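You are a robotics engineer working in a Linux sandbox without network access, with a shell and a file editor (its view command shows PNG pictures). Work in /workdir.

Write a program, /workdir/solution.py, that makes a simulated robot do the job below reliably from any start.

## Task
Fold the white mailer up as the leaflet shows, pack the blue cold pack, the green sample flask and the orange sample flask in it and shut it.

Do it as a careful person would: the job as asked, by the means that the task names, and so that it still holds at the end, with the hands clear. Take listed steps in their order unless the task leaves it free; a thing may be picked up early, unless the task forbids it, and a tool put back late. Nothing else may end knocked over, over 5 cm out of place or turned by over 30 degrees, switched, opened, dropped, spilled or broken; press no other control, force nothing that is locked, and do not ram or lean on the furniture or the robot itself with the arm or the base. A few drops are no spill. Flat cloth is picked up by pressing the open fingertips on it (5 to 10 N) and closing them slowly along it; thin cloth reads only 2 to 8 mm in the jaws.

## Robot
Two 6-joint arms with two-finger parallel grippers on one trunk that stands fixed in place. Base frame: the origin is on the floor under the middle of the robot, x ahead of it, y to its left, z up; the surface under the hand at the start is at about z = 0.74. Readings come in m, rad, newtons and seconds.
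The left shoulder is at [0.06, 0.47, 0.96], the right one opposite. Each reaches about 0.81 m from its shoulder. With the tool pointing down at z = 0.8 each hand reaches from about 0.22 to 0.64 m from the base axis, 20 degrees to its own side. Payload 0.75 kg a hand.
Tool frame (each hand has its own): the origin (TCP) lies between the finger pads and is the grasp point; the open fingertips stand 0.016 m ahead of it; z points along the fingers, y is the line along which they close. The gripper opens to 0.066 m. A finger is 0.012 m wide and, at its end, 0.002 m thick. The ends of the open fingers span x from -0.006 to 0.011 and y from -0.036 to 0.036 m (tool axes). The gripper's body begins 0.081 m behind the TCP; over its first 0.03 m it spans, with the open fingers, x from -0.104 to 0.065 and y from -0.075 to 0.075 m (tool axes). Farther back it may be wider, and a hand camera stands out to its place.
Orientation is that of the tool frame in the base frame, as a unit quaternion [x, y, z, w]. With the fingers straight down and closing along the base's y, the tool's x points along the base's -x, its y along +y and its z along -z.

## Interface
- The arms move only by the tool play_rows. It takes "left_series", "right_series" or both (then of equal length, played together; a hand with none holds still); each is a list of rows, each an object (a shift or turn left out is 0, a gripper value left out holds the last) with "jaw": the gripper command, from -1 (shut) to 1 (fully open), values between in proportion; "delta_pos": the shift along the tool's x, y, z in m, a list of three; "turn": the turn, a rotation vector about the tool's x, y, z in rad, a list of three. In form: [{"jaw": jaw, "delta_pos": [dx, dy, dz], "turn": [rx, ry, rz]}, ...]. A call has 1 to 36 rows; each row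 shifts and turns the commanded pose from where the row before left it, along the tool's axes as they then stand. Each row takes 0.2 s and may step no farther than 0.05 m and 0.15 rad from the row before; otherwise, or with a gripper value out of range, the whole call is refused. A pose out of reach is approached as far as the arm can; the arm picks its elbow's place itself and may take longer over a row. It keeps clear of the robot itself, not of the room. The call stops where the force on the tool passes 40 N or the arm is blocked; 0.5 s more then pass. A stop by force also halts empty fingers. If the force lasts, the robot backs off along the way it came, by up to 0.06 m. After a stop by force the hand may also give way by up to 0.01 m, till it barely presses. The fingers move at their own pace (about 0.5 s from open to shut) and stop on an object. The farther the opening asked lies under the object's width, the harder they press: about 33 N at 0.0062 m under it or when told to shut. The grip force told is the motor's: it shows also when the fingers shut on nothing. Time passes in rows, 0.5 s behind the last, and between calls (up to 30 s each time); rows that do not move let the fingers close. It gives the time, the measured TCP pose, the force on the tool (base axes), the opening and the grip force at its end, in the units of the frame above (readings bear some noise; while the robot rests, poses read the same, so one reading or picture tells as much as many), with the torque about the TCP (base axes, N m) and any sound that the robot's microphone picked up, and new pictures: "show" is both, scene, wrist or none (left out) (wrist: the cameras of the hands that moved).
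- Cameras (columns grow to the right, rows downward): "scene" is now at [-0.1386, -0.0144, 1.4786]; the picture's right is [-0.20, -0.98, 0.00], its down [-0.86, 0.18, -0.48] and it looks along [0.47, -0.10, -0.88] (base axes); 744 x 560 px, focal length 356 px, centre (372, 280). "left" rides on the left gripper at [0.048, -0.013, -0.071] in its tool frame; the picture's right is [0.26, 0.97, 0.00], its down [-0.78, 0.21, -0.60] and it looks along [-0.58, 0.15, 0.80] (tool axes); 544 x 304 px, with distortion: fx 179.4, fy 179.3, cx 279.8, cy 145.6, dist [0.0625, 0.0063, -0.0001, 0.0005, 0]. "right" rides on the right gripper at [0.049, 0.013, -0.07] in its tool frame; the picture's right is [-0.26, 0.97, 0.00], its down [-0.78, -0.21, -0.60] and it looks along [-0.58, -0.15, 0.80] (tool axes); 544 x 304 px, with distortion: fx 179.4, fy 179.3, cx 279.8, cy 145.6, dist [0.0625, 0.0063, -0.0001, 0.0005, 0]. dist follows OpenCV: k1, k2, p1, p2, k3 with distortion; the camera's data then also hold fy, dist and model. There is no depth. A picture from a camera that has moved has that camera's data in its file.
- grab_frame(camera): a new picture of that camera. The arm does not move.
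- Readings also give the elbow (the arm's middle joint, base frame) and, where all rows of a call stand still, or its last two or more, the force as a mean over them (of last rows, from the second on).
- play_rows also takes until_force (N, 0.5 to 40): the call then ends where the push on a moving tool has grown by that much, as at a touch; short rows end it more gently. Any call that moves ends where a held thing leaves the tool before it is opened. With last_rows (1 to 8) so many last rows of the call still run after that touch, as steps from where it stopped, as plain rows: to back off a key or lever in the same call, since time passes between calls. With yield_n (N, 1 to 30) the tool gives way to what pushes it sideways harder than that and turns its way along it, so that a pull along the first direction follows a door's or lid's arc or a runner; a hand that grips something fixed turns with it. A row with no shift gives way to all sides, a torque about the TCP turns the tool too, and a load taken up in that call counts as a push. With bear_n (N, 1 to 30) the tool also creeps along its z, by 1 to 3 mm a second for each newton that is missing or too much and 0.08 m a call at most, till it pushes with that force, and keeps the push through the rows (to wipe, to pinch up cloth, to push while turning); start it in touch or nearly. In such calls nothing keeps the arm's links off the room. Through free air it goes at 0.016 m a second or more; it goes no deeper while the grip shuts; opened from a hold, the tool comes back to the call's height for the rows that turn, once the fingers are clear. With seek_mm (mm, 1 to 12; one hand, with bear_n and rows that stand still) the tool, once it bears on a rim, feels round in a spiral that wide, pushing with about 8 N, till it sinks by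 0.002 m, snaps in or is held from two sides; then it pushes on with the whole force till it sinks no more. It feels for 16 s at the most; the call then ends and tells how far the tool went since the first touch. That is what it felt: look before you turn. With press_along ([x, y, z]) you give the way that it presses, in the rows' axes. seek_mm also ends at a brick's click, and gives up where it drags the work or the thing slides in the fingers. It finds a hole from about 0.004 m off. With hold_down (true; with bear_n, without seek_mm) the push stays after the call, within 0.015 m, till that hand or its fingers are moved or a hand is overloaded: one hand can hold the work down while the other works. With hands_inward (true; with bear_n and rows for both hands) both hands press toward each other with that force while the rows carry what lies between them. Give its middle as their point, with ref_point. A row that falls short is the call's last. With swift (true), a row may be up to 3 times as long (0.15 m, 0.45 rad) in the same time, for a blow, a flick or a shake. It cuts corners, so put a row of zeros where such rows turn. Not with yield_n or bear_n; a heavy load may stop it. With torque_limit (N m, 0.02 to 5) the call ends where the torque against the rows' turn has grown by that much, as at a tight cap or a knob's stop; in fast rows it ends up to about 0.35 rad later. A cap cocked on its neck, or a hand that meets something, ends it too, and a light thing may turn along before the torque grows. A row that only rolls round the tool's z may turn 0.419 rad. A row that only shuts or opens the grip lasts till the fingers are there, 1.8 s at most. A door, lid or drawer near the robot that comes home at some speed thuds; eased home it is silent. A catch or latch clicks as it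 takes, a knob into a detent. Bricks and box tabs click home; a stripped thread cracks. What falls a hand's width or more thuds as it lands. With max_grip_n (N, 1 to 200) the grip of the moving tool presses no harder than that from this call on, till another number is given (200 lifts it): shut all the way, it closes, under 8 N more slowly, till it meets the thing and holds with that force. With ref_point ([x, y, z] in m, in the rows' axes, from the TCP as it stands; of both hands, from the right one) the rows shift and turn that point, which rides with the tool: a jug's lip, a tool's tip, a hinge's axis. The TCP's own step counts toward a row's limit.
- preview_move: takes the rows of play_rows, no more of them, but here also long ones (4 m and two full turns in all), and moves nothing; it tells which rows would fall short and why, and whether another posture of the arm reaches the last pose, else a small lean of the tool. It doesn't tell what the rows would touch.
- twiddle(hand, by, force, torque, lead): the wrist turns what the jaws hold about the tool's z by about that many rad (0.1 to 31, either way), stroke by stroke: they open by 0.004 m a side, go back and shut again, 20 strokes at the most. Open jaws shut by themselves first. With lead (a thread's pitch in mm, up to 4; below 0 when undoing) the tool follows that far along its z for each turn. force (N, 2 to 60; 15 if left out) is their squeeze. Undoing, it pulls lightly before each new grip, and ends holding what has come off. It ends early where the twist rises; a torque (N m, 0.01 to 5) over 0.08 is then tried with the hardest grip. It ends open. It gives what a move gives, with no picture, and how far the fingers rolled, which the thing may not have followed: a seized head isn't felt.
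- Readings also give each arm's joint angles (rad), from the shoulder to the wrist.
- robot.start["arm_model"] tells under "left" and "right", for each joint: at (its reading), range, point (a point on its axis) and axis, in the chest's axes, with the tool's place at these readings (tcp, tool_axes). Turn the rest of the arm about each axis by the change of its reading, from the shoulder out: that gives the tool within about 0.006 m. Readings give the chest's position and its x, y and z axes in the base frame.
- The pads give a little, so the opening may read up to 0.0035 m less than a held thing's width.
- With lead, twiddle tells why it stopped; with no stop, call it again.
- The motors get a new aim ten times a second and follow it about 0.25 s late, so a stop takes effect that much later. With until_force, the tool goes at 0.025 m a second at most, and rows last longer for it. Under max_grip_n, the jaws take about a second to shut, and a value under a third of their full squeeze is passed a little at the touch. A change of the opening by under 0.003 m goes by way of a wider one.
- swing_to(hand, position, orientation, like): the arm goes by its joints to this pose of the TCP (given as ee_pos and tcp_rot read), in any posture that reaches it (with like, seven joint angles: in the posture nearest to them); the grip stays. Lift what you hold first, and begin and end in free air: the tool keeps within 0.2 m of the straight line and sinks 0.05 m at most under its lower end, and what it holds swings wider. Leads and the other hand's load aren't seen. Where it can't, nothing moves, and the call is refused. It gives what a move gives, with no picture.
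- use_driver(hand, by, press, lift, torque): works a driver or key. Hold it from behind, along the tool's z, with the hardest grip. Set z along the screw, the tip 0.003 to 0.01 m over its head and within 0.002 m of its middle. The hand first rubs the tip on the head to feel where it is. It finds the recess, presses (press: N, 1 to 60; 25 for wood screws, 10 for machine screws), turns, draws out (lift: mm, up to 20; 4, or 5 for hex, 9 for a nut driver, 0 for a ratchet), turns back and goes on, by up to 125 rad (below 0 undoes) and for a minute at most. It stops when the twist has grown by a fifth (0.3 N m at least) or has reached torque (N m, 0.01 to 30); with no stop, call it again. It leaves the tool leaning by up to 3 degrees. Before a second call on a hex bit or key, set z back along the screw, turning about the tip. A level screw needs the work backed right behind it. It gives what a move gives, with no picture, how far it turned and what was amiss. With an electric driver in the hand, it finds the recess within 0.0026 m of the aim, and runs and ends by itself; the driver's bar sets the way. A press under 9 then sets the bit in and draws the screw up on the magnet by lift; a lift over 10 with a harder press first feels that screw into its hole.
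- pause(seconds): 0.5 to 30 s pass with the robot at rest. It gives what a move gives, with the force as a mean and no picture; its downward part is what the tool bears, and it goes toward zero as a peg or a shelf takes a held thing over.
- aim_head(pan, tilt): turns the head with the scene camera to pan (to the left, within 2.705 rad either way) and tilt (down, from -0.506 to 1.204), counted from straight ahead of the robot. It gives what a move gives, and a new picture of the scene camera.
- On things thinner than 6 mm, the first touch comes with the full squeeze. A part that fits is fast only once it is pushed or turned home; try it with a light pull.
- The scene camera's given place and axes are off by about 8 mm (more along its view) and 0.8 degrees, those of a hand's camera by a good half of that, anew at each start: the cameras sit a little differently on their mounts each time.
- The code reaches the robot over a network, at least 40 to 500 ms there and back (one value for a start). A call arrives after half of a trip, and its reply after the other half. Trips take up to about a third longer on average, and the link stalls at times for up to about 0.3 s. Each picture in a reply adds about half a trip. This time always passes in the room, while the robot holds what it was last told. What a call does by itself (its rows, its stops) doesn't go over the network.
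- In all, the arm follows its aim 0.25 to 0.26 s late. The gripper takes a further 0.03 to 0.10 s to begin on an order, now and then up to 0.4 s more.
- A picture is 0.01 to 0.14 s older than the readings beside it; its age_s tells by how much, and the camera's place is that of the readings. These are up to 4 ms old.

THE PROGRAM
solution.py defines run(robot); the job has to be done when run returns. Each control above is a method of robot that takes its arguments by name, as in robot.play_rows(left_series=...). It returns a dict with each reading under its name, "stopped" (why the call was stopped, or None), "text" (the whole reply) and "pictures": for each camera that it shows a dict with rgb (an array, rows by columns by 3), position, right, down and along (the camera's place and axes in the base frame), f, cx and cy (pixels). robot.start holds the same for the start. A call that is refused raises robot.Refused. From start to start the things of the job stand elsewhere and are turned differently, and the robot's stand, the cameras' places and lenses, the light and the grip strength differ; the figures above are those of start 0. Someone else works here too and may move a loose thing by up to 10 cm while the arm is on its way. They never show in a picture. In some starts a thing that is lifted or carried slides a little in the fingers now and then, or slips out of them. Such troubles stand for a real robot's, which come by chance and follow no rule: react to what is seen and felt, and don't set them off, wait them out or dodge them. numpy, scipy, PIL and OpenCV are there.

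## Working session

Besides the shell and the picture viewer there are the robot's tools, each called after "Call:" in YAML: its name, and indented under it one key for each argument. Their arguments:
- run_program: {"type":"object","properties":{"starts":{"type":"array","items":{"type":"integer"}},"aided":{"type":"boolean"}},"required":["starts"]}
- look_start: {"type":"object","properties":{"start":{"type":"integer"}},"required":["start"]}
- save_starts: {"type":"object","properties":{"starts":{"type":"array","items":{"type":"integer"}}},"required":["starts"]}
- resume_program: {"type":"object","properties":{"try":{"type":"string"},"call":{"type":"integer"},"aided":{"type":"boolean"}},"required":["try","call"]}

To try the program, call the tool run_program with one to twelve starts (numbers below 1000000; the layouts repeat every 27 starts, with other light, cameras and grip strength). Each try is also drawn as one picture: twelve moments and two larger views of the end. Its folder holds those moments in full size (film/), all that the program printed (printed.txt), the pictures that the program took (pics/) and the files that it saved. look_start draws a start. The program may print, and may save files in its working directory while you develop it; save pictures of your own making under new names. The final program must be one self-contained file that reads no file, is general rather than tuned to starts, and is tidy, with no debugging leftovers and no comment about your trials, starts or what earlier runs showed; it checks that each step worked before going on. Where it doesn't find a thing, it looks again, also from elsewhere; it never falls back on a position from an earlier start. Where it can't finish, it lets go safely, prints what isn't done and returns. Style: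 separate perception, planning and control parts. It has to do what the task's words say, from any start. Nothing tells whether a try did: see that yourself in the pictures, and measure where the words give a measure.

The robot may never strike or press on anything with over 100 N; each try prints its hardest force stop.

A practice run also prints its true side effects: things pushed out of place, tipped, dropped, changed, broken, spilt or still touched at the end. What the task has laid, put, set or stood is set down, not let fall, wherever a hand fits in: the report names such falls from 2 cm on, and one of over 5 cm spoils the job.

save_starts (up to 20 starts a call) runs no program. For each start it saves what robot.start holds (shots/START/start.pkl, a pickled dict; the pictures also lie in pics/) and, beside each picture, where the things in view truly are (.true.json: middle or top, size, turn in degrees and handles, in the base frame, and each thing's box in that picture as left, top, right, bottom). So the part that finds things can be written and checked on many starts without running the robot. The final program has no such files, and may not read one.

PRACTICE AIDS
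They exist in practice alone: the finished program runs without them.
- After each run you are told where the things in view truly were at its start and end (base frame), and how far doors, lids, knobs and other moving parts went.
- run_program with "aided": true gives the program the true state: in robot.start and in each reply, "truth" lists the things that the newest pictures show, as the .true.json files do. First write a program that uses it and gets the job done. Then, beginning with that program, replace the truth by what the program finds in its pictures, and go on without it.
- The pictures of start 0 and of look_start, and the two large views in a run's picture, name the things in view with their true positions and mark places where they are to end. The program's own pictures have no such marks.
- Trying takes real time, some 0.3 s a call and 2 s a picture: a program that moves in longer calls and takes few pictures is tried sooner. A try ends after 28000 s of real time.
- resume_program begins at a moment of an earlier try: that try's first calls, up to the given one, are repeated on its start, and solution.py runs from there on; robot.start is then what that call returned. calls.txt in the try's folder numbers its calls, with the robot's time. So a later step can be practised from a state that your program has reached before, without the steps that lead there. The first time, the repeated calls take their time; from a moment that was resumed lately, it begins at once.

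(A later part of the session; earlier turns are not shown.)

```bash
        return tilted(tilt, flap).point(249 + radius, -30, -0.5, "flap")

    def jaws(lean):
        return axis(mailer.place, np.insert(cos_sin(lean), 1, 0)) * OPENING

    def span(front, rear):
        way = axis(-mailer.place, rear - front)
        pose = hand_pose((front + rear) / 2, mailer.place[2] + 90, bearing(way[::2]), mailer.place[2])
        return [(pose, np.linalg.norm(way) / MM)]

    first = mailer.folds["back"] + mailer.folds["lid"] - 90, mailer.folds["flap"], 0
    leading = [span(on_flap(tilt, flap, 50), on_flap(tilt, flap, 50) + jaws(lean))
               for tilt, flap, lean in (first, (12, 68, -5), (28, 78, -8))]
    bending = [span(on_flap(tilt, flap, 48), on_lid(tilt, radius, 1))
               for tilt, flap, radius in ((40, 90, 83), (46, 106, 82), (56, 108, 82), (68, 108, 82))]
    letting, *shutting = [span(on_lid(tilt, radius, 2) - jaws(lean), on_lid(tilt, radius, 2))
                          for tilt, radius, lean in ((70, 84, 25), (80, 92, -8), (90, 92, -8))]
    return leading + bending + [letting], shutting


def surface(parts):
    """Points all over convex parts."""
    shares = np.linspace(0.2, 0.8, 4)[:, None, None]
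    pairs = np.array([pair for part in parts for pair in itertools.combinations(part, 2)])
    return np.vstack([*parts, *(shares * pairs[:, 0] + (1 - shares) * pairs[:, 1])])


class Space:
    """The room that is left to one hand among the table, the robot, the mailer and the other hand."""

    WANTED = 0.025

    def __init__(self, arm, other, mailer, jaw):
        self.arm, self.mailer = arm, mailer
        load = [block((-46, 54), (-28, 28), (-6, 14))] if arm.holds in ITEMS else []
        self.body = surface(hand_parts(np.eye(4), jaw) + load)
        self.other = spatial.cKDTree(surface(other.parts()))

    def room(self, pose):
        """How far the hand at a pose is from the mailer, the robot's plate and the other arm."""
        points = carry(pose, self.body)
        rooms = [(points - PLATE.max(0))[:, ::2].max(1).min(), self.other.query(points[::5])[0].min() - 0.015]
        if self.mailer is not None:
            rooms += [self.mailer.distance(panel, points).min() for panel in PANELS]
        return min(rooms)

    def _lack(self, start, end, ends):
        """By how much the room falls short on a swing. It need only grow with the way from the route's ends."""
        chain, worst = self.arm.chain, 0
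        for q in np.linspace(start, end, int(abs(end - start).max() / 0.06) + 3):
            pose = chain.true_pose(q)
            wanted = min([self.WANTED] + [room - 3 * MM + 0.2 * np.linalg.norm(pose[:3, 3] - at) for at, room in ends])
            worst = max(worst, wanted - self._free(pose))
        return worst

    def _free(self, pose):
        return min(self.room(pose), carry(pose, self.body)[:, 2].min() - TABLE - 0.02)

    def route(self, pose):
        """The joint angles by way of which the hand swings to a pose: the shortest way with room enough."""
        chain, side = self.arm.chain, SIDES[self.arm.hand] * Y
        start, end = self.arm.goal_q, chain.posture(pose)
        require(end is not None, f"the {self.arm.hand} hand cannot reach {pose[:3, 3].round(3)}")

        def ways_out(q):
            here = chain.true_pose(q)
            shifts = (-0.07 * here[:3, 2], 0.07 * Z, 0.09 * side + 0.03 * Z, 0.15 * Z, 0.16 * side + 0.12 * Z)
            tries = [chain.joints(shifted(here, by), q) for by in shifts]
            return [q] + [out for out, miss in tries if miss < MM and out[4] > 0.2]

        def length(way):
            corners = np.array([carry(chain.true_pose(q), HAND_PARTS[0]) for q in way])
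            return np.linalg.norm(np.diff(corners, axis=0), axis=2).max(1).sum()

        ends = [(at[:3, 3], self._free(at)) for at in (self.arm.goal, pose)]
        middles = [[], [chain.posture(REST[self.arm.hand])], [chain.posture(shifted(REST[self.arm.hand], 0.09 * Z))]]
        ways = [[start, out, *middle, back, end] for out, middle, back
                in itertools.product(ways_out(start), middles, ways_out(end))]
        lacks, best = {}, (np.inf, None)
        for way in sorted(ways, key=length):
            worst = 0
            for a, b in zip(way, way[1:]):
                if a is not b and worst < best[0]:
                    if (id(a), id(b)) not in lacks:
                        lacks[id(a), id(b)] = self._lack(a, b, ends)
                    worst = max(worst, lacks[id(a), id(b)])
            if worst < best[0] - MM:
                best = worst, [b for a, b in zip(way, way[1:]) if a is not b]
            if best[0] < MM:
                break
        return best[1]

    def grasp(self, place):
        """The heading with which the hand best comes down over an item, or None if it cannot."""
        def merit(heading):
            poses = [hand_pose([*place[:2], TABLE + w * MM], heading) for w in (5, 50, 100)]
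            if any(self.arm.chain.posture(pose) is None for pose in poses) or min(map(self.room, poses)) < 0.015:
                return -np.inf
            return -abs(wrap(heading - 130))

        heading = max((place[2], place[2] + 180), key=merit)
        return heading if np.isfinite(merit(heading)) else None

    def drag(self, start, end):
        """The poses in which two fingertips on an item begin and end drawing it toward end, or None."""
        shoulder = self.arm.chain.shoulder[:2]
        away = bearing(start - shoulder)

        def at(position, twist):
            reach = np.linalg.norm(position - shoulder)
            lean = np.interp(reach, (0.55, 0.60, 0.64, 0.67, 0.70, 0.725), (0, 10, 20, 30, 40, 48))
            return hand_pose([*position, TABLE + 18 * MM], away + twist, lean, away)

        for share in (1, 0.7, 0.4):
            ways = []
            for twist in (0, 45, -45, 90, -90, 135, -135):
                poses = [at(position, twist) for position in (start, start + share * (end - start))]
                if all(self.arm.chain.posture(pose) is not None for pose in poses):
                    room = min(self.room(shifted(pose, lift * Z)) for pose in poses for lift in (0, 0.04))
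                    ways.append((min(room, 0.03) - abs(twist) * MM / 20, poses))
            if ways:
                return max(ways, key=lambda way: way[0])[1]
        return None


def in_the_way(item, place, mailer):
    """Whether an item lies where the blank or a hand has to pass during the folding."""
    points = surface(item.bodies(place))
    blanks = [Mailer(between) for between in np.linspace(mailer.place, BACK_PLACE, 3)]
    if min(blank.distance(panel, points).min() for blank in blanks for panel in PANELS) < 0.02:
        return True
    lanes = [(FRONT_PLACE, (-70, 0), (65, 320)), (BACK_PLACE, (235, -240), (320, 0)),
             (RIGHT_WALL_PLACE, (-70, -400), (65, 0))]
    for origin, low, high in lanes:
        local = carry(inverse(on_table(origin)), points)[:, :2] / MM
        if ((local > low) & (local < high)).all(1).any():
            return True
    return False
E
cat > src/6_job.py <<'E'


# ----------------------------------------------------------------------------------------
# The job
# ----------------------------------------------------------------------------------------

FINISHED_WALL = {"outer": 90, "top": 84, "inner": 95, "front ear": 90, "back ear": 90}


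def of_side(side, values):
    return {f"{side} {crease}": value for crease, value in values.items()}


class Bench:
    """What is known of the table, and the skills that all steps of the job share."""

    def __init__(self, robot):
        self.rig = Rig(robot)
        self.arms = self.rig.arms
        self.left, self.right = self.arms["left"], self.arms["right"]
        self.mailer, self.tracker, self.palettes, self.last_seen = None, None, {}, {}

    @property
    def place(self):
        return self.mailer.place

    def bodies(self):
        return self.left.parts() + self.right.parts()

    def expect(self, folds=(), place=None):
        self.mailer = self.mailer.with_folds(dict(folds)).at(self.place if place is None else place)

    def look(self, doubts=(), slack=6):
        """Find the mailer's place and the folds in doubt; search farther if it is not where it was expected."""
        doubts, view = dict(doubts), self.rig.view("scene")
        seen, misfit = self.tracker.locate(view, self.bodies(), self.mailer, {"place": slack, **doubts})
        if misfit > 0.06:
            wide = {crease: 1.5 * doubt for crease, doubt in doubts.items()}
            rough = self.tracker.locate(view, self.bodies(), self.mailer, {"place": 45, **wide})[0]
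            rough = self.tracker.locate(view, self.bodies(), rough, {"place": 15, **wide})[0]
            guess = self.mailer.with_folds({crease: rough.folds[crease] for crease in doubts}).at(rough.place)
            again = self.tracker.locate(view, self.bodies(), guess, doubts)
            seen, misfit = min((seen, misfit), again, key=lambda fit: fit[1])
        require(misfit < 0.3, "the mailer does not look as it should")
        self.expect({crease: seen.folds[crease] for crease in doubts}, seen.place)

    def space(self, arm, jaw):
        return Space(arm, self.right if arm is self.left else self.left, self.mailer, jaw)

    def travel(self, arm, pose, jaw=None, within=None):
        """Bring a hand to a pose through free air."""
        for q in self.space(arm, max(arm.width, jaw or 0)).route(pose):
            arm.swing(q, jaw)
        if arm.wait().rows:
            self.rig.move(within)

    def rest(self, *arms):
        for arm in arms:
            if np.linalg.norm(gap(arm.goal, REST[arm.hand])) > 0.02:
                self.travel(arm, REST[arm.hand], OPEN)

    def views(self, arms):
        """Views of the table by camera: from the head, and then from elsewhere with the given free hands."""
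        yield "scene", self.rig.view("scene")
        self.rest(*arms)
        yield "scene", self.rig.view("scene")
        for arm in arms:
            for pose in LOOKOUTS[arm.hand]:
                self.travel(arm, pose, OPEN)
                yield arm.hand, self.rig.view(arm.hand)
            self.rest(arm)

    def find(self, item):
        """Where an item lies on the table."""
        for camera, view in self.views([arm for arm in self.arms.values() if not arm.holds]):
            place = spot_item(view, self.palettes[camera], item)
            if place is not None:
                return place
        raise Trouble(f"{item.name} is not to be seen")

    def confirm(self, arm, item, place, pose):
        """Look at an item from close above the pose meant for it. Gives its place, or None if it is gone."""
        self.travel(arm, shifted(pose, 0.06 * Z + 0.03 * unit(pose[:3, 0] * [1, 1, 0])), OPEN)
        near = spot_item(self.rig.view(arm.hand), self.palettes[arm.hand], item)
        return near if near is not None and np.linalg.norm((near - place)[:2]) < 0.02 else None

    def pinch(self, arm, what, thinnest=1.0, thickest=5.0, force=FULL_GRIP):
        arm.wait(2, SHUT)
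        self.rig.act(max_grip_n=force)
        arm.holds = what
        self.check_grip(arm, thinnest, thickest)

    def check_grip(self, arm, thinnest=1.0, thickest=5.0):
        require(thinnest < arm.width < thickest, f"the {arm.hand} hand has no proper hold of {arm.holds}")

    def let_go(self, arm, back=0.06):
        """Ease off, open the jaws a little and draw the fingers back."""
        arm.bear(NONE).wait(1, min(arm.width + 25, OPEN))
        arm.holds, arm.pushing_point = None, TIP
        for way in (-arm.goal[:3, 2], Z):
            if arm.chain.joints(shifted(arm.goal, back * way), arm.goal_q)[1] < MM:
                arm.shift(back * way)
                break
        self.rig.act(max_grip_n=FULL_GRIP)

    def stand_clear(self):
        """Let go of everything, whatever state the hands are in, and bring them to rest."""
        for arm in self.arms.values():
            arm.drop_rows()
        for step in (self.let_go, self.rest):
            for arm in self.arms.values():
                for _ in range(2):
                    try:
                        step(arm)
                        break
                    except Trouble:
                        arm.drop_rows()


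class Job(Bench):
    """The steps of the job. Each takes the holds that it needs, so that it can be begun afresh."""

    def steps(self):
        return [("find the flat mailer", self.survey),
                ("make room for the folding", self.make_room),
                ("fold up the back wall", self.fold_back),
                ("fold up the front wall", self.fold_front),
                ("fold the left wall over its ears", self.fold_left_wall),
                ("fold the right wall over its ears", self.fold_right_wall),
                *((f"pack {item.name}", lambda item=item: self.pack(item)) for item in ITEMS),
                ("fold the lid's wings", self.fold_wings),
                ("tuck the flap in and shut the lid", self.shut)]

    def attempt(self, step):
        """Do a step, beginning afresh after trouble. Returns the last trouble if it never worked."""
        for tries in range(4):
            try:
                if tries and self.tracker:
                    self.look({crease: 20 for crease in self.loose}, slack=15)
                return step()
            except Trouble as trouble:
                complaint = trouble
                self.stand_clear()
        return complaint

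    def run(self):
        steps = self.steps()
        for index, (_, step) in enumerate(steps):
            complaint = self.attempt(step)
            if complaint:
                print(f"Stopped, since {complaint}. Not done:", "; ".join(name for name, _ in steps[index:]))
                return
        print("The mailer is folded, packed and shut.")

    def survey(self):
        """Find the flat blank, and true up the arms and the scene camera against it."""
        rig, self.mailer, self.tracker = self.rig, None, None
        self.rest(self.left, self.right)
        sightings = (spot_blank(view) for _, view in self.views([self.right]))
        place = next((place for place, match in sightings if match > 0.45), None)
        require(place is not None, "the flat mailer is not to be seen")
        self.rest(self.right)
        view = rig.view("scene")
        survey = Survey({hand: arm.chain for hand, arm in self.arms.items()}, rig.mounts, view.pose, place)
        survey.add("scene", None, *sight_on_blank(view, place, (6, 4, 3, 2, 2))[:2])
        for arm in self.arms.values():
            sights = []
            for pose in SURVEY_POSES[arm.hand]:
                self.travel(arm, pose)
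                view = rig.view(arm.hand)
                view.pose, knowledge, count = sight_on_blank(view, survey.place, (25, 25, 16, 16, 10, 6, 4, 3, 3))
                if count > 70:
                    sights.append((count, Palette(view, Mailer(survey.place))))
                    survey.add(arm.hand, arm.q, view.pose, knowledge)
            require(len(sights) > 2, f"the {arm.hand} hand's camera does not find the flat mailer")
            self.palettes[arm.hand] = max(sights, key=lambda sight: sight[0])[1]
            self.rest(arm)
        rig.scene_pose, self.mailer, self.loose = survey.scene_pose, Mailer(survey.place), []
        view = rig.view("scene")
        drift = gap(view.pose, sight_on_blank(view, self.place, (6, 4, 3, 2, 2))[0])
        self.palettes["scene"] = Palette(view, self.mailer)
        tracker = Tracker(view, self.bodies(), self.palettes["scene"], self.mailer)
        seen, misfit = tracker.locate(view, self.bodies(), self.mailer, {})
        require(misfit < 0.05 and close_to(seen.place, self.place, 5, 2), "the flat mailer has been moved")
        self.tracker = tracker

    def drag(self, item, to, enough):
        """Draw an item along the table under two fingertips till enough(place) holds. Returns its place."""
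        for _ in range(6):
            place = self.find(item)
            if enough(place):
                return place
            for arm in sorted(self.arms.values(), key=lambda arm: np.linalg.norm(place[:2] - arm.chain.shoulder[:2])):
                poses = self.space(arm, 28).drag(place[:2], np.array(to))
                if poses:
                    break
            require(poses, f"{item.name} lies out of reach")
            self.rest(self.right if arm is self.left else self.left)
            near = self.confirm(arm, item, place, poses[0])
            if near is not None:
                first = shifted(poses[0], (near - place) * [1, 1, 0])
                arm.line(shifted(first, 8 * MM * Z), jaw=28)
                self.rig.move(within=4)
                self.rig.press(arm.line(first, 0.04).bear(-4 * Z), 8)
                arm.line(poses[1], 0.08).bear(NONE).shift(0.06 * Z)
                self.rig.act()
            self.rest(arm)
        raise Trouble(f"{item.name} would not be drawn aside")

    def make_room(self):
        for item in ITEMS:
            self.drag(item, PARKING[item], lambda place: np.linalg.norm(place[:2] - PARKING[item]) < 0.015
                      or not in_the_way(item, place, self.mailer))

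    def bring_blank(self):
        """The right hand draws the flat blank into place, and stays on it to hold it down."""
        right = self.right
        self.look()
        self.travel(right, over(self.place, 15, -20, 60, 90), OPEN)
        self.look()
        right.line(over(self.place, 15, -20, 15, 90)).line(over(self.place, 15, -20, 3, 90), 0.05)
        self.rig.press(right.bear(-8 * Z, rows=2), 10)
        for _ in range(4):
            if close_to(self.place, BACK_PLACE, 15, 5):
                break
            right.line(moved(self.place, BACK_PLACE) @ right.goal, 0.06)
            self.rig.act()
            self.expect(place=(self.place + 3 * np.array(BACK_PLACE)) / 4)
            self.look(slack=15)
        self.rig.press(right, 17)
        self.look()

    def feel_table(self, pose, force):
        """Set the left hand's outer fingertip down on the table. Returns the height that it reads there."""
        left = self.left
        left.line(shifted(pose, 6 * MM * Z))
        self.rig.move(within=3)
        left.pushing_point = fingertip(1)
        self.rig.press(left.line(pose, 0.04).bear(-4 * Z), force, 2.5)
        return (carry(left.pose, fingertip(1))[2] - TABLE) / MM

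    def flick_left_end(self, lift):
        """Lift the blank's left end by friction and lower it again: its crease then leaves a gap under it."""
        left, place, inward = self.left, self.place, axis(self.place, -Y)
        self.travel(left, at_left_end(place, 0, 6.5, 40), OPEN)
        floor = self.feel_table(at_left_end(place, 0, 6.5, 0), 9)
        left.line(at_left_end(place, 0, 0, floor), 0.04, push=left.push + 7 * inward)
        self.rig.act()
        for start, end in ((0, lift), (lift, lift / 4)):
            for fold in between(start, end, int(abs(end - start) / 4) + 1):
                left.line(at_left_end(place, fold, 0, floor), push=5 * turn(np.cross(inward, Z), -fold) @ inward)
            self.rig.act()
        left.line(at_left_end(place, fold, 2.5, floor), push=NONE, rows=3)
        left.line(at_left_end(place, fold, 10.5, floor), 0.05)
        self.rig.act()

    def take_handle(self):
        """Get a finger under the blank's left end and pinch it."""
        left = self.left
        if left.holds == "the blank's end":
            return
        flat = self.mailer.folds["left outer"] + self.mailer.folds["left top"] + self.mailer.folds["left inner"] < 15
        if flat:
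            self.bring_blank()
            self.flicks += 1
            self.flick_left_end(4 + 4 * self.flicks)
            self.look()
        else:
            self.travel(left, under_left_end(self.place, 265, 50, 28), OPEN)
        place, inward = self.place, axis(self.place, -Y)
        floor = self.feel_table(under_left_end(place, 257, 0, 28), 8)
        for pose, push in ((under_left_end(place, 246, floor, 28), left.push + 3 * inward),
                           (under_left_end(place, 243, 12, 36), 2 * inward), (handle_grip(place, 42), inward)):
            left.line(pose, 0.04, push=push)
            self.rig.act()
        left.pushing_point, self.loose = TIP, list(HANDLE_FOLDS)
        self.pinch(left.wait(1, 33).bear(NONE), "the blank's end")
        self.expect(HANDLE_FOLDS)
        if flat:
            self.let_go(self.right, 0.08)
        left.line(handle_grip(place))

    def slide_by_handle(self, to):
        self.left.line(shifted(handle_grip(to), 4 * MM * Z), 0.08, push=NONE).line(handle_grip(to))
        self.rig.act()
        self.check_grip(self.left)
        self.expect(place=to)
        self.look(dict.fromkeys(HANDLE_FOLDS, 10), slack=10)
        require(close_to(self.place, to, 25, 9), "the blank has slipped in the fingers")

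    def fold_back(self):
        left, right = self.left, self.right
        self.take_handle()
        self.slide_by_handle(BACK_PLACE)
        fold = self.mailer.folds["back"]
        if fold < 15:
            fold = 15
            self.travel(right, shifted(under_lid(self.place, fold, 110), 0.04 * Z), SHUT)
            left.line(tipped(BACK_PLACE, -134, -16) @ handle_grip(BACK_PLACE), 0.08)
            self.rig.act()
            self.check_grip(left)
            right.line(under_lid(self.place, fold, 60)).line(under_lid(self.place, fold))
            self.rig.move()
        else:
            fold = min(fold - 10, 85)
            self.travel(right, under_lid(self.place, fold, 70), SHUT)
            right.line(under_lid(self.place, fold))
            self.rig.move()
        left.line(handle_grip(BACK_PLACE), 0.08, push=-5 * Z)
        self.rig.act()
        self.loose = [*HANDLE_FOLDS, "back", "lid"]
        self.expect({"back": 50})
        sweep = [[(under_lid(self.place, fold), SHUT) for fold in between(start, end, 6)]
                 for start, end in itertools.pairwise(np.linspace(fold, 100, 4))]
        self.rig.follow(right, sweep, 0.15)
        self.expect({"back": 93, "lid": 7})
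        self.look({"back": 12, "lid": 8}, slack=10)
        require(self.mailer.folds["back"] > 70, "the back wall did not rise")
        self.overbend_back()
        self.expect({"back": 90, "lid": -5, "left back ear": -30, "right back ear": -30})
        self.look({"back": 10, "lid": 4, "left back ear": 8, "right back ear": 8}, slack=12)
        require(self.mailer.folds["back"] > 76, "the back wall does not stay up")

    def overbend_back(self):
        """Press the back wall far down over the floor, since its crease springs back by a third."""
        right, place = self.right, self.place
        self.rig.follow(right, [[(on_back_wall(place, fold), SHUT) for fold in (115, 128, 142)]], 0.15)
        for _ in range(10):
            more = np.clip(0.85 * (25 - right.force[2]), -12, 16) * right.goal[:3, 2]
            right.bear(right.push + more, rows=2).wait(2)
            self.rig.act()
            if right.tip[2] < TABLE + 25 * MM:
                break
        right.bear(NONE, rows=2)
        self.rig.follow(right, [[(on_back_wall(place, fold), SHUT) for fold in (128, 110, 90, 75)]], 0.15)

    def fold_front(self):
        left, right = self.left, self.right
        if self.mailer.folds["front"] > 25:
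            return self.take_front()
        self.take_handle()
        self.travel(right, over(self.place, 40, -240, 190, 60), OPEN)
        self.slide_by_handle(FRONT_PLACE)
        place = self.place
        above, *way_in = way_to_front(place)
        self.travel(right, over(place, -80, -170, 200, 90, 20), OPEN)
        left.line(tipped(FRONT_PLACE, 59, 25) @ handle_grip(FRONT_PLACE), 0.08)
        self.rig.follow(right, [[(above, OPEN)]], 0.15)
        self.check_grip(left)
        self.rig.follow(right, [[(pose, OPEN) for pose in way_in]], 0.15)
        self.loose = [*HANDLE_FOLDS, "back", "front"]
        self.pinch(right.wait(1, 33), "the front wall")
        for start, end in itertools.pairwise([(30, 25), (45, 18), (65, 10), (92, 0)]):
            for fold, tip in between(start, end, 4):
                right.line(front_grip(place, fold, tip))
                left.line(tipped(FRONT_PLACE, 59, tip) @ handle_grip(FRONT_PLACE))
                keep_in_step(left, right)
            self.rig.act()
        self.expect({"front": 90})
        left.bear(-4 * Z)
        self.rig.act()
        right.wait(1, SHUT).line(front_grip(place, 92, lean=20), rows=6)
        self.rig.act(max_grip_n=4)
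        self.pinch(right, "the front wall")
        self.let_go(left, 0.045)
        self.settle_front()

    def settle_front(self):
        self.right.bear(-8 * Z, rows=2)
        self.rig.act()
        self.expect({"front": 90})
        self.look({"front": 5, "back": 6, "left inner": 15}, slack=10)
        self.check_grip(self.right)
        require(self.mailer.folds["front"] > 78, "the front wall does not stand")

    def take_front(self):
        """Pinch the front wall, which has sprung back, and hold it upright again."""
        right = self.right
        if right.holds == "the front wall":
            return
        grip = front_grip(self.place, 92, lean=20)
        outside = shifted(grip, axis(self.place, -0.024 * X))
        self.travel(right, shifted(outside, -0.06 * grip[:3, 2]), OPEN)
        self.rig.follow(right, [[(outside, OPEN)], [(grip, 30)]], 0.05)
        self.pinch(right, "the front wall")
        self.settle_front()

    def fold_ears(self, side):
        arm = self.arms[side]
        for stroke in EAR_STROKES[side]:
            start, strokes = ear_stroke(self.place, SIDES[side], *stroke)
            self.travel(arm, start, SHUT)
            self.rig.follow(arm, strokes)
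            self.expect({f"{side} {'back' if stroke[0] > 0 else 'front'} ear": 75})

    def check_ears(self, side):
        ears = of_side(side, {"front ear": 25, "back ear": 25})
        self.look({**ears, "back": 6, f"{side} inner": 12})
        require(min(self.mailer.folds[ear] for ear in ears) > 40, f"a {side} ear is not folded in")

    def roll_wall(self, side):
        """Roll a raised side wall over its ears and down, till its tabs take in the floor."""
        arm, sign = self.arms[side], SIDES[side]
        self.rig.follow(arm, wall_strokes(self.place, sign, WALL_ROLLING), 0.06)
        self.expect(of_side(side, {"outer": 90, "top": 75, "inner": 85, "front ear": 90, "back ear": 90}))
        self.look({"back": 4})
        self.rig.follow(arm, wall_strokes(self.place, sign, WALL_SEATING), 0.05)
        clicks = self.rig.clicks
        arm.wait(4, SHUT)
        self.rig.act(max_grip_n=5)
        for squeeze in (10, 13):
            if self.rig.clicks == clicks:
                arm.wait(1, SHUT).shift(22 * MM * Z, speed=0.02)
                self.rig.act(max_grip_n=squeeze)
                arm.wait(1, SHUT).shift(-22 * MM * Z, speed=0.015)
                self.rig.act(max_grip_n=4)
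        arm.wait(2, 45).shift(0.09 * Z)
        self.rig.act(max_grip_n=FULL_GRIP)
        self.expect(of_side(side, FINISHED_WALL))
        self.check_wall(side)
        ridge = over(self.place, -5, sign * 88.5, 77, 180)
        arm.line(shifted(ridge, 23 * MM * Z), jaw=SHUT).line(shifted(ridge, 9 * MM * Z), 0.05)
        self.rig.move(within=2)
        self.rig.press(arm.line(ridge, 0.03), 24)
        arm.bear(NONE).shift(0.03 * Z)
        self.rig.act()
        self.check_wall(side)

    def check_wall(self, side):
        self.look(of_side(side, {"outer": 12, "top": 12, "inner": 12}))
        require(self.mailer.folds[f"{side} outer"] > 78, f"the {side} wall has sprung back")
        self.expect(of_side(side, FINISHED_WALL))

    def fold_left_wall(self):
        left, right = self.left, self.right
        self.take_front()
        self.loose = ["front", "back", *of_side("left", FINISHED_WALL)]
        if self.mailer.folds["left outer"] < 30:
            self.slide_by_front(FRONT_PLACE)
            self.fold_ears("left")
            (start,), *approach = wall_strokes(self.place, 1, WALL_APPROACH)
            self.travel(left, *start)
            self.check_ears("left")
            raising = wall_strokes(self.place, 1, WALL_APPROACH[1:] + WALL_RAISING + WALL_RAISED["left"])
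        else:
            raising = wall_strokes(self.place, 1, WALL_RAISING[1:] + WALL_RAISED["left"])
            self.travel(left, *raising[0][0])
        upright = right.goal
        right.line(about(spot(self.place, -59, 0, 1.5), axis(self.place, Y), -6) @ upright, rows=3)
        self.rig.follow(left, raising)
        right.line(upright, rows=3)
        self.rig.act()
        self.expect(of_side("left", {"outer": 68, "top": 8, "inner": 20}))
        self.look(of_side("left", {"outer": 12, "top": 12, "inner": 15}))
        require(self.mailer.folds["left outer"] > 50, "the left wall did not rise")
        self.slide_by_front(LEFT_WALL_PLACE, left)
        self.rig.follow(left, back_righting(self.place))
        self.expect({"back": 88})
        self.look({"back": 5, **of_side("left", {"outer": 12, "top": 12, "inner": 15})})
        self.roll_wall("left")

    def slide_by_front(self, to, *along):
        """Slide the mailer by its front wall, while the other hand may go along with it."""
        right, push = self.right, self.right.push
        for _ in range(2):
            if close_to(self.place, to, 20, 6):
                return
            motion = moved(self.place, to)
            right.bear(0.4 * push)
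            for arm in (right, *along):
                arm.wait(1 - len(arm.rows)).line(motion @ arm.goal, 0.06)
            right.bear(push)
            self.rig.act()
            self.check_grip(right)
            self.expect(place=to)
            self.look(slack=12)

    def take_wall(self, side):
        """Grip a finished side wall from above."""
        arm = self.arms[side]
        if arm.holds != f"the {side} wall":
            self.travel(arm, wall_grip(self.place, SIDES[side], 105), 40)
            self.look()
            arm.line(wall_grip(self.place, SIDES[side], 95)).line(wall_grip(self.place, SIDES[side]), 0.08)
            self.rig.move(within=3)
            self.pinch(arm, f"the {side} wall", 5, 14, force=20)

    def slide_by_wall(self, side, to, push=NONE):
        arm, grip = self.arms[side], wall_grip(to, SIDES[side])
        arm.shift(3 * MM * Z, push=NONE).line(shifted(grip, 3 * MM * Z), 0.09).line(grip, push=push)
        self.rig.act()
        self.check_grip(arm, 5, 14)
        self.expect(place=to)
        self.look(slack=10)
        require(close_to(self.place, to, 20, 8), "the box has slipped in the fingers")

    def fold_right_wall(self):
        left, right = self.left, self.right
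        self.take_wall("left")
        self.loose = list(of_side("right", FINISHED_WALL))
        if right.holds:
            self.let_go(right)
            self.travel(right, shifted(right.goal, 0.03 * Z - 0.1 * Y))
        if self.mailer.folds["right outer"] < 30:
            self.slide_by_wall("left", RIGHT_EARS_PLACE, -5 * Z)
            self.fold_ears("right")
            self.travel(right, *wall_strokes(RIGHT_WALL_PLACE, -1, WALL_APPROACH)[0][0])
            self.slide_by_wall("left", RIGHT_WALL_PLACE)
            self.check_ears("right")
            level = left.goal
            left.line(about(spot(RIGHT_WALL_PLACE, 0, 95, 0), axis(RIGHT_WALL_PLACE, X), -8) @ level, rows=3)
            self.rig.act()
            self.rig.follow(right, wall_strokes(self.place, -1, WALL_APPROACH[1:]), 0.1)
            left.line(level, push=-5 * Z, rows=4)
            raising = wall_strokes(self.place, -1, WALL_RAISING + WALL_RAISED["right"])
        else:
            self.slide_by_wall("left", RIGHT_WALL_PLACE, -5 * Z)
            raising = wall_strokes(self.place, -1, WALL_RAISING[1:] + WALL_RAISED["right"])
            self.travel(right, *raising[0][0])
        self.rig.follow(right, raising)
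        self.expect(of_side("right", {"outer": 82, "top": 3, "inner": 3}))
        self.look(of_side("right", {"outer": 12, "top": 12, "inner": 12}))
        require(self.mailer.folds["right outer"] > 60, "the right wall did not rise")
        self.roll_wall("right")
        self.expect({"front": 84, "back": 86.5})
        self.let_go(left, 0.07)
        self.rest(left)

    def bring_box(self, to):
        self.look()
        if not close_to(self.place, to, 20, 8):
            self.take_wall("right")
            self.slide_by_wall("right", to)
            self.let_go(self.right, 0.08)

    def pack(self, item):
        right, (box_place, v, base) = self.right, BERTHS[item]
        self.loose = ["lid"]
        self.bring_box(box_place)
        if item in self.handled and self.is_packed(item):
            return
        self.pick_up(item)
        try:
            self.set_in(item, v, base)
        except Trouble:
            self.put_down(item)
            raise
        require(self.is_packed(item), f"{item.name} is not in the box")

    def pick_up(self, item):
        right = self.right
        for _ in range(3):
            place = self.drag(item, PICKING[item], lambda place: self.space(right, OPEN).grasp(place) is not None)
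            heading = self.space(right, OPEN).grasp(place)
            near = self.confirm(right, item, place, hand_pose([*place[:2], TABLE + 18 * MM], heading))
            if near is not None:
                break
        require(near is not None, f"{item.name} is not where it seemed to be")
        grip = hand_pose([*near[:2], TABLE + 5 * MM], heading + wrap(near[2] - heading, 180))
        right.line(shifted(grip, 23 * MM * Z))
        self.rig.move(within=2)
        right.line(grip, 0.06)
        self.rig.act()
        self.handled.append(item)
        self.pinch(right, item, item.width / MM - 6, item.width / MM + 4, force=15)

    def set_in(self, item, v, base):
        """Carry the held item over the box and lower it till it lies."""
        right, width = self.right, item.width / MM
        self.look()
        self.travel(right, over(self.place, -2, v, 104, 180), within=2)
        self.check_grip(right, width - 6, width + 4)
        self.rig.lower(right, over(self.place, 1, v, base + 3, 180))
        self.check_grip(right, width - 6, width + 4)
        require(right.tip[2] < TABLE + 50 * MM, f"{item.name} does not go into the box")
        right.wait(2, width + 6).line(over(self.place, 1, v, 110, 180), 0.1)
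        right.holds = None
        self.rig.act(max_grip_n=FULL_GRIP)

    def put_down(self, item):
        """Lay an item that is still in the fingers back on the table."""
        right = self.right
        right.drop_rows()
        if right.width > item.width / MM / 2:
            down = hand_pose([*PICKING[item], TABLE + 4 * MM], 130)
            self.travel(right, shifted(down, 0.06 * Z))
            self.rig.lower(right, down)

    def is_packed(self, item):
        self.travel(self.right, over(self.place, -5, 20, 125, 180), OPEN)
        return shows_in_box(self.rig.view("right"), self.palettes["right"], item, self.mailer)

    def fold_wings(self):
        """Each wing is creased flat against the lid while the other hand holds the lid."""
        left, right = self.left, self.right
        self.loose = ["lid", "left wing", "right wing"]
        self.bring_box(LID_PLACE)
        grip = beside_lid(self.mailer, -1, 1.5, 70, SHUT, 60, 45)
        self.travel(right, shifted(grip, -0.085 * grip[:3, 2]), 50)
        self.look({"lid": 4})
        self.rig.follow(right, [[(beside_lid(self.mailer, -1, 1.5, 70, SHUT, 60, 45), 50)]], 0.1)
        self.pinch(right, "the lid", 1, 10)
        for side, sign in SIDES.items():
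            arm = self.arms[side]
            if arm.holds:
                self.let_go(arm, 0.09)
            self.travel(arm, shifted(beside_lid(self.mailer, sign, *WING_SWEEP[0][0]), 0.02 * Z), SHUT)
            self.look({"lid": 3})
            self.rig.follow(arm, wing_strokes(self.mailer, sign, WING_SWEEP))
            self.rig.follow(arm, wing_strokes(self.mailer, sign, WING_CREASE), 0.04)
            arm.holds = f"the {side} wing"
            self.expect({f"{side} wing": 172})
            self.check_grip(arm, 4.5, 12)
        for side in ("right", "left"):
            arm = self.arms[side]
            self.rig.follow(arm, wing_strokes(self.mailer, SIDES[side], WING_RELEASE), 0.06)
            arm.holds = None
            self.expect({f"{side} wing": 100})
            arm.shift(0.04 * SIDES[side] * Y)
            self.rig.move()

    def shut(self):
        left, right = self.left, self.right
        self.loose = ["lid", "flap"]
        self.travel(left, on_left_wall(self.place, 110), OPEN)
        self.look({"lid": 4, "flap": 6})
        left.line(on_left_wall(self.place, 86), 0.05)
        self.rig.move(within=2)
        self.rig.press(left.line(on_left_wall(self.place, 77), 0.03).bear(-8 * Z), 18)
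        self.crease_flap()
        tuck, shut = tucking(self.mailer)
        self.travel(right, shifted(tuck[0][0][0], 0.03 * Z), OPEN)
        self.rig.follow(right, tuck, 0.06, rows=2)
        left.bear(NONE).shift(0.05 * Z + 0.04 * Y)
        self.expect({"lid": 91, "flap": 88, "left wing": 92, "right wing": 92})
        self.rig.follow(right, shut, 0.06, rows=2)
        self.rig.press(right, 12)
        right.bear(NONE).shift(0.06 * Z, speed=0.03)
        self.rig.act()
        self.rest(left, right)
        self.look({"lid": 15, "flap": 15})
        require(self.mailer.folds["lid"] > 84, "the lid does not stay shut")

    def crease_flap(self):
        right, mailer = self.right, self.mailer
        first = mailer.folds["flap"]
        self.travel(right, shifted(flap_grip(mailer, first), axis(self.place, -0.13 * Y)), 50)
        self.rig.follow(right, [[(flap_grip(mailer, first), 50)]], 0.15)
        self.pinch(right, "the flap")
        for start, end in itertools.pairwise(np.linspace(first, 112, 4)):
            for fold in between(start, end, 4):
                right.line(flap_grip(mailer, fold), push=axis(self.place, X) * np.interp(fold, (0, 20, 110), (0, 1.2, 3)))
            self.rig.act()
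        for fold in between(112, 58, 4):
            right.line(flap_grip(mailer, fold), push=NONE)
        self.rig.act()
        self.check_grip(right)
        right.wait(1, 30).line(flap_grip(mailer, 58, 85))
        right.holds = None
        self.rig.act()
        self.expect({"flap": 58})
        self.look({"lid": 3, "flap": 5})


def run(robot):
    Job(robot).run()
E
python3 - <<'E'
exec(open('/workdir/tmp/ed.py').read())
f='/workdir/src/6_job.py'
sub(f,"self.mailer, self.tracker, self.palettes, self.last_seen = None, None, {}, {}","self.mailer, self.tracker, self.palettes = None, None, {}")
sub(f,'''    def steps(self):''','''    def __init__(self, robot):
        super().__init__(robot)
        self.loose, self.handled, self.flicks = [], [], 0

    def steps(self):''')
sub(f,'''        drift = gap(view.pose, sight_on_blank(view, self.place, (6, 4, 3, 2, 2))[0])
''','')
sub(f,"rig.scene_pose, self.mailer, self.loose = survey.scene_pose, Mailer(survey.place), []","rig.scene_pose, self.mailer = survey.scene_pose, Mailer(survey.place)")
sub(f,'''        if arm.wait().rows:
            self.rig.move(within)''','''        arm.wait()
        self.rig.move(within)''')
sub(f,"right, (box_place, v, base) = self.right, BERTHS[item]","box_place, v, base = BERTHS[item]")
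f='/workdir/src/4_ctrl.py'
sub(f,'''    @property
    def pose(self):''','''    def drop_rows(self):
        """Forget the queued rows, and take the place where the arm has got to as its goal."""
        self.rows, self.goal_q, self.aim_q = [], self.q, self.sent_q
        self.lead, self.push = np.zeros(6), np.zeros(3)

    @property
    def pose(self):''')
f='/workdir/src/1_model.py'
sub(f,'''    def bodies(self, place, base=0.0):''','''    def __str__(self):
        return self.name

    def bodies(self, place, base=0.0):''')
E
python3 --version
```

```text
Python 3.13.15
```

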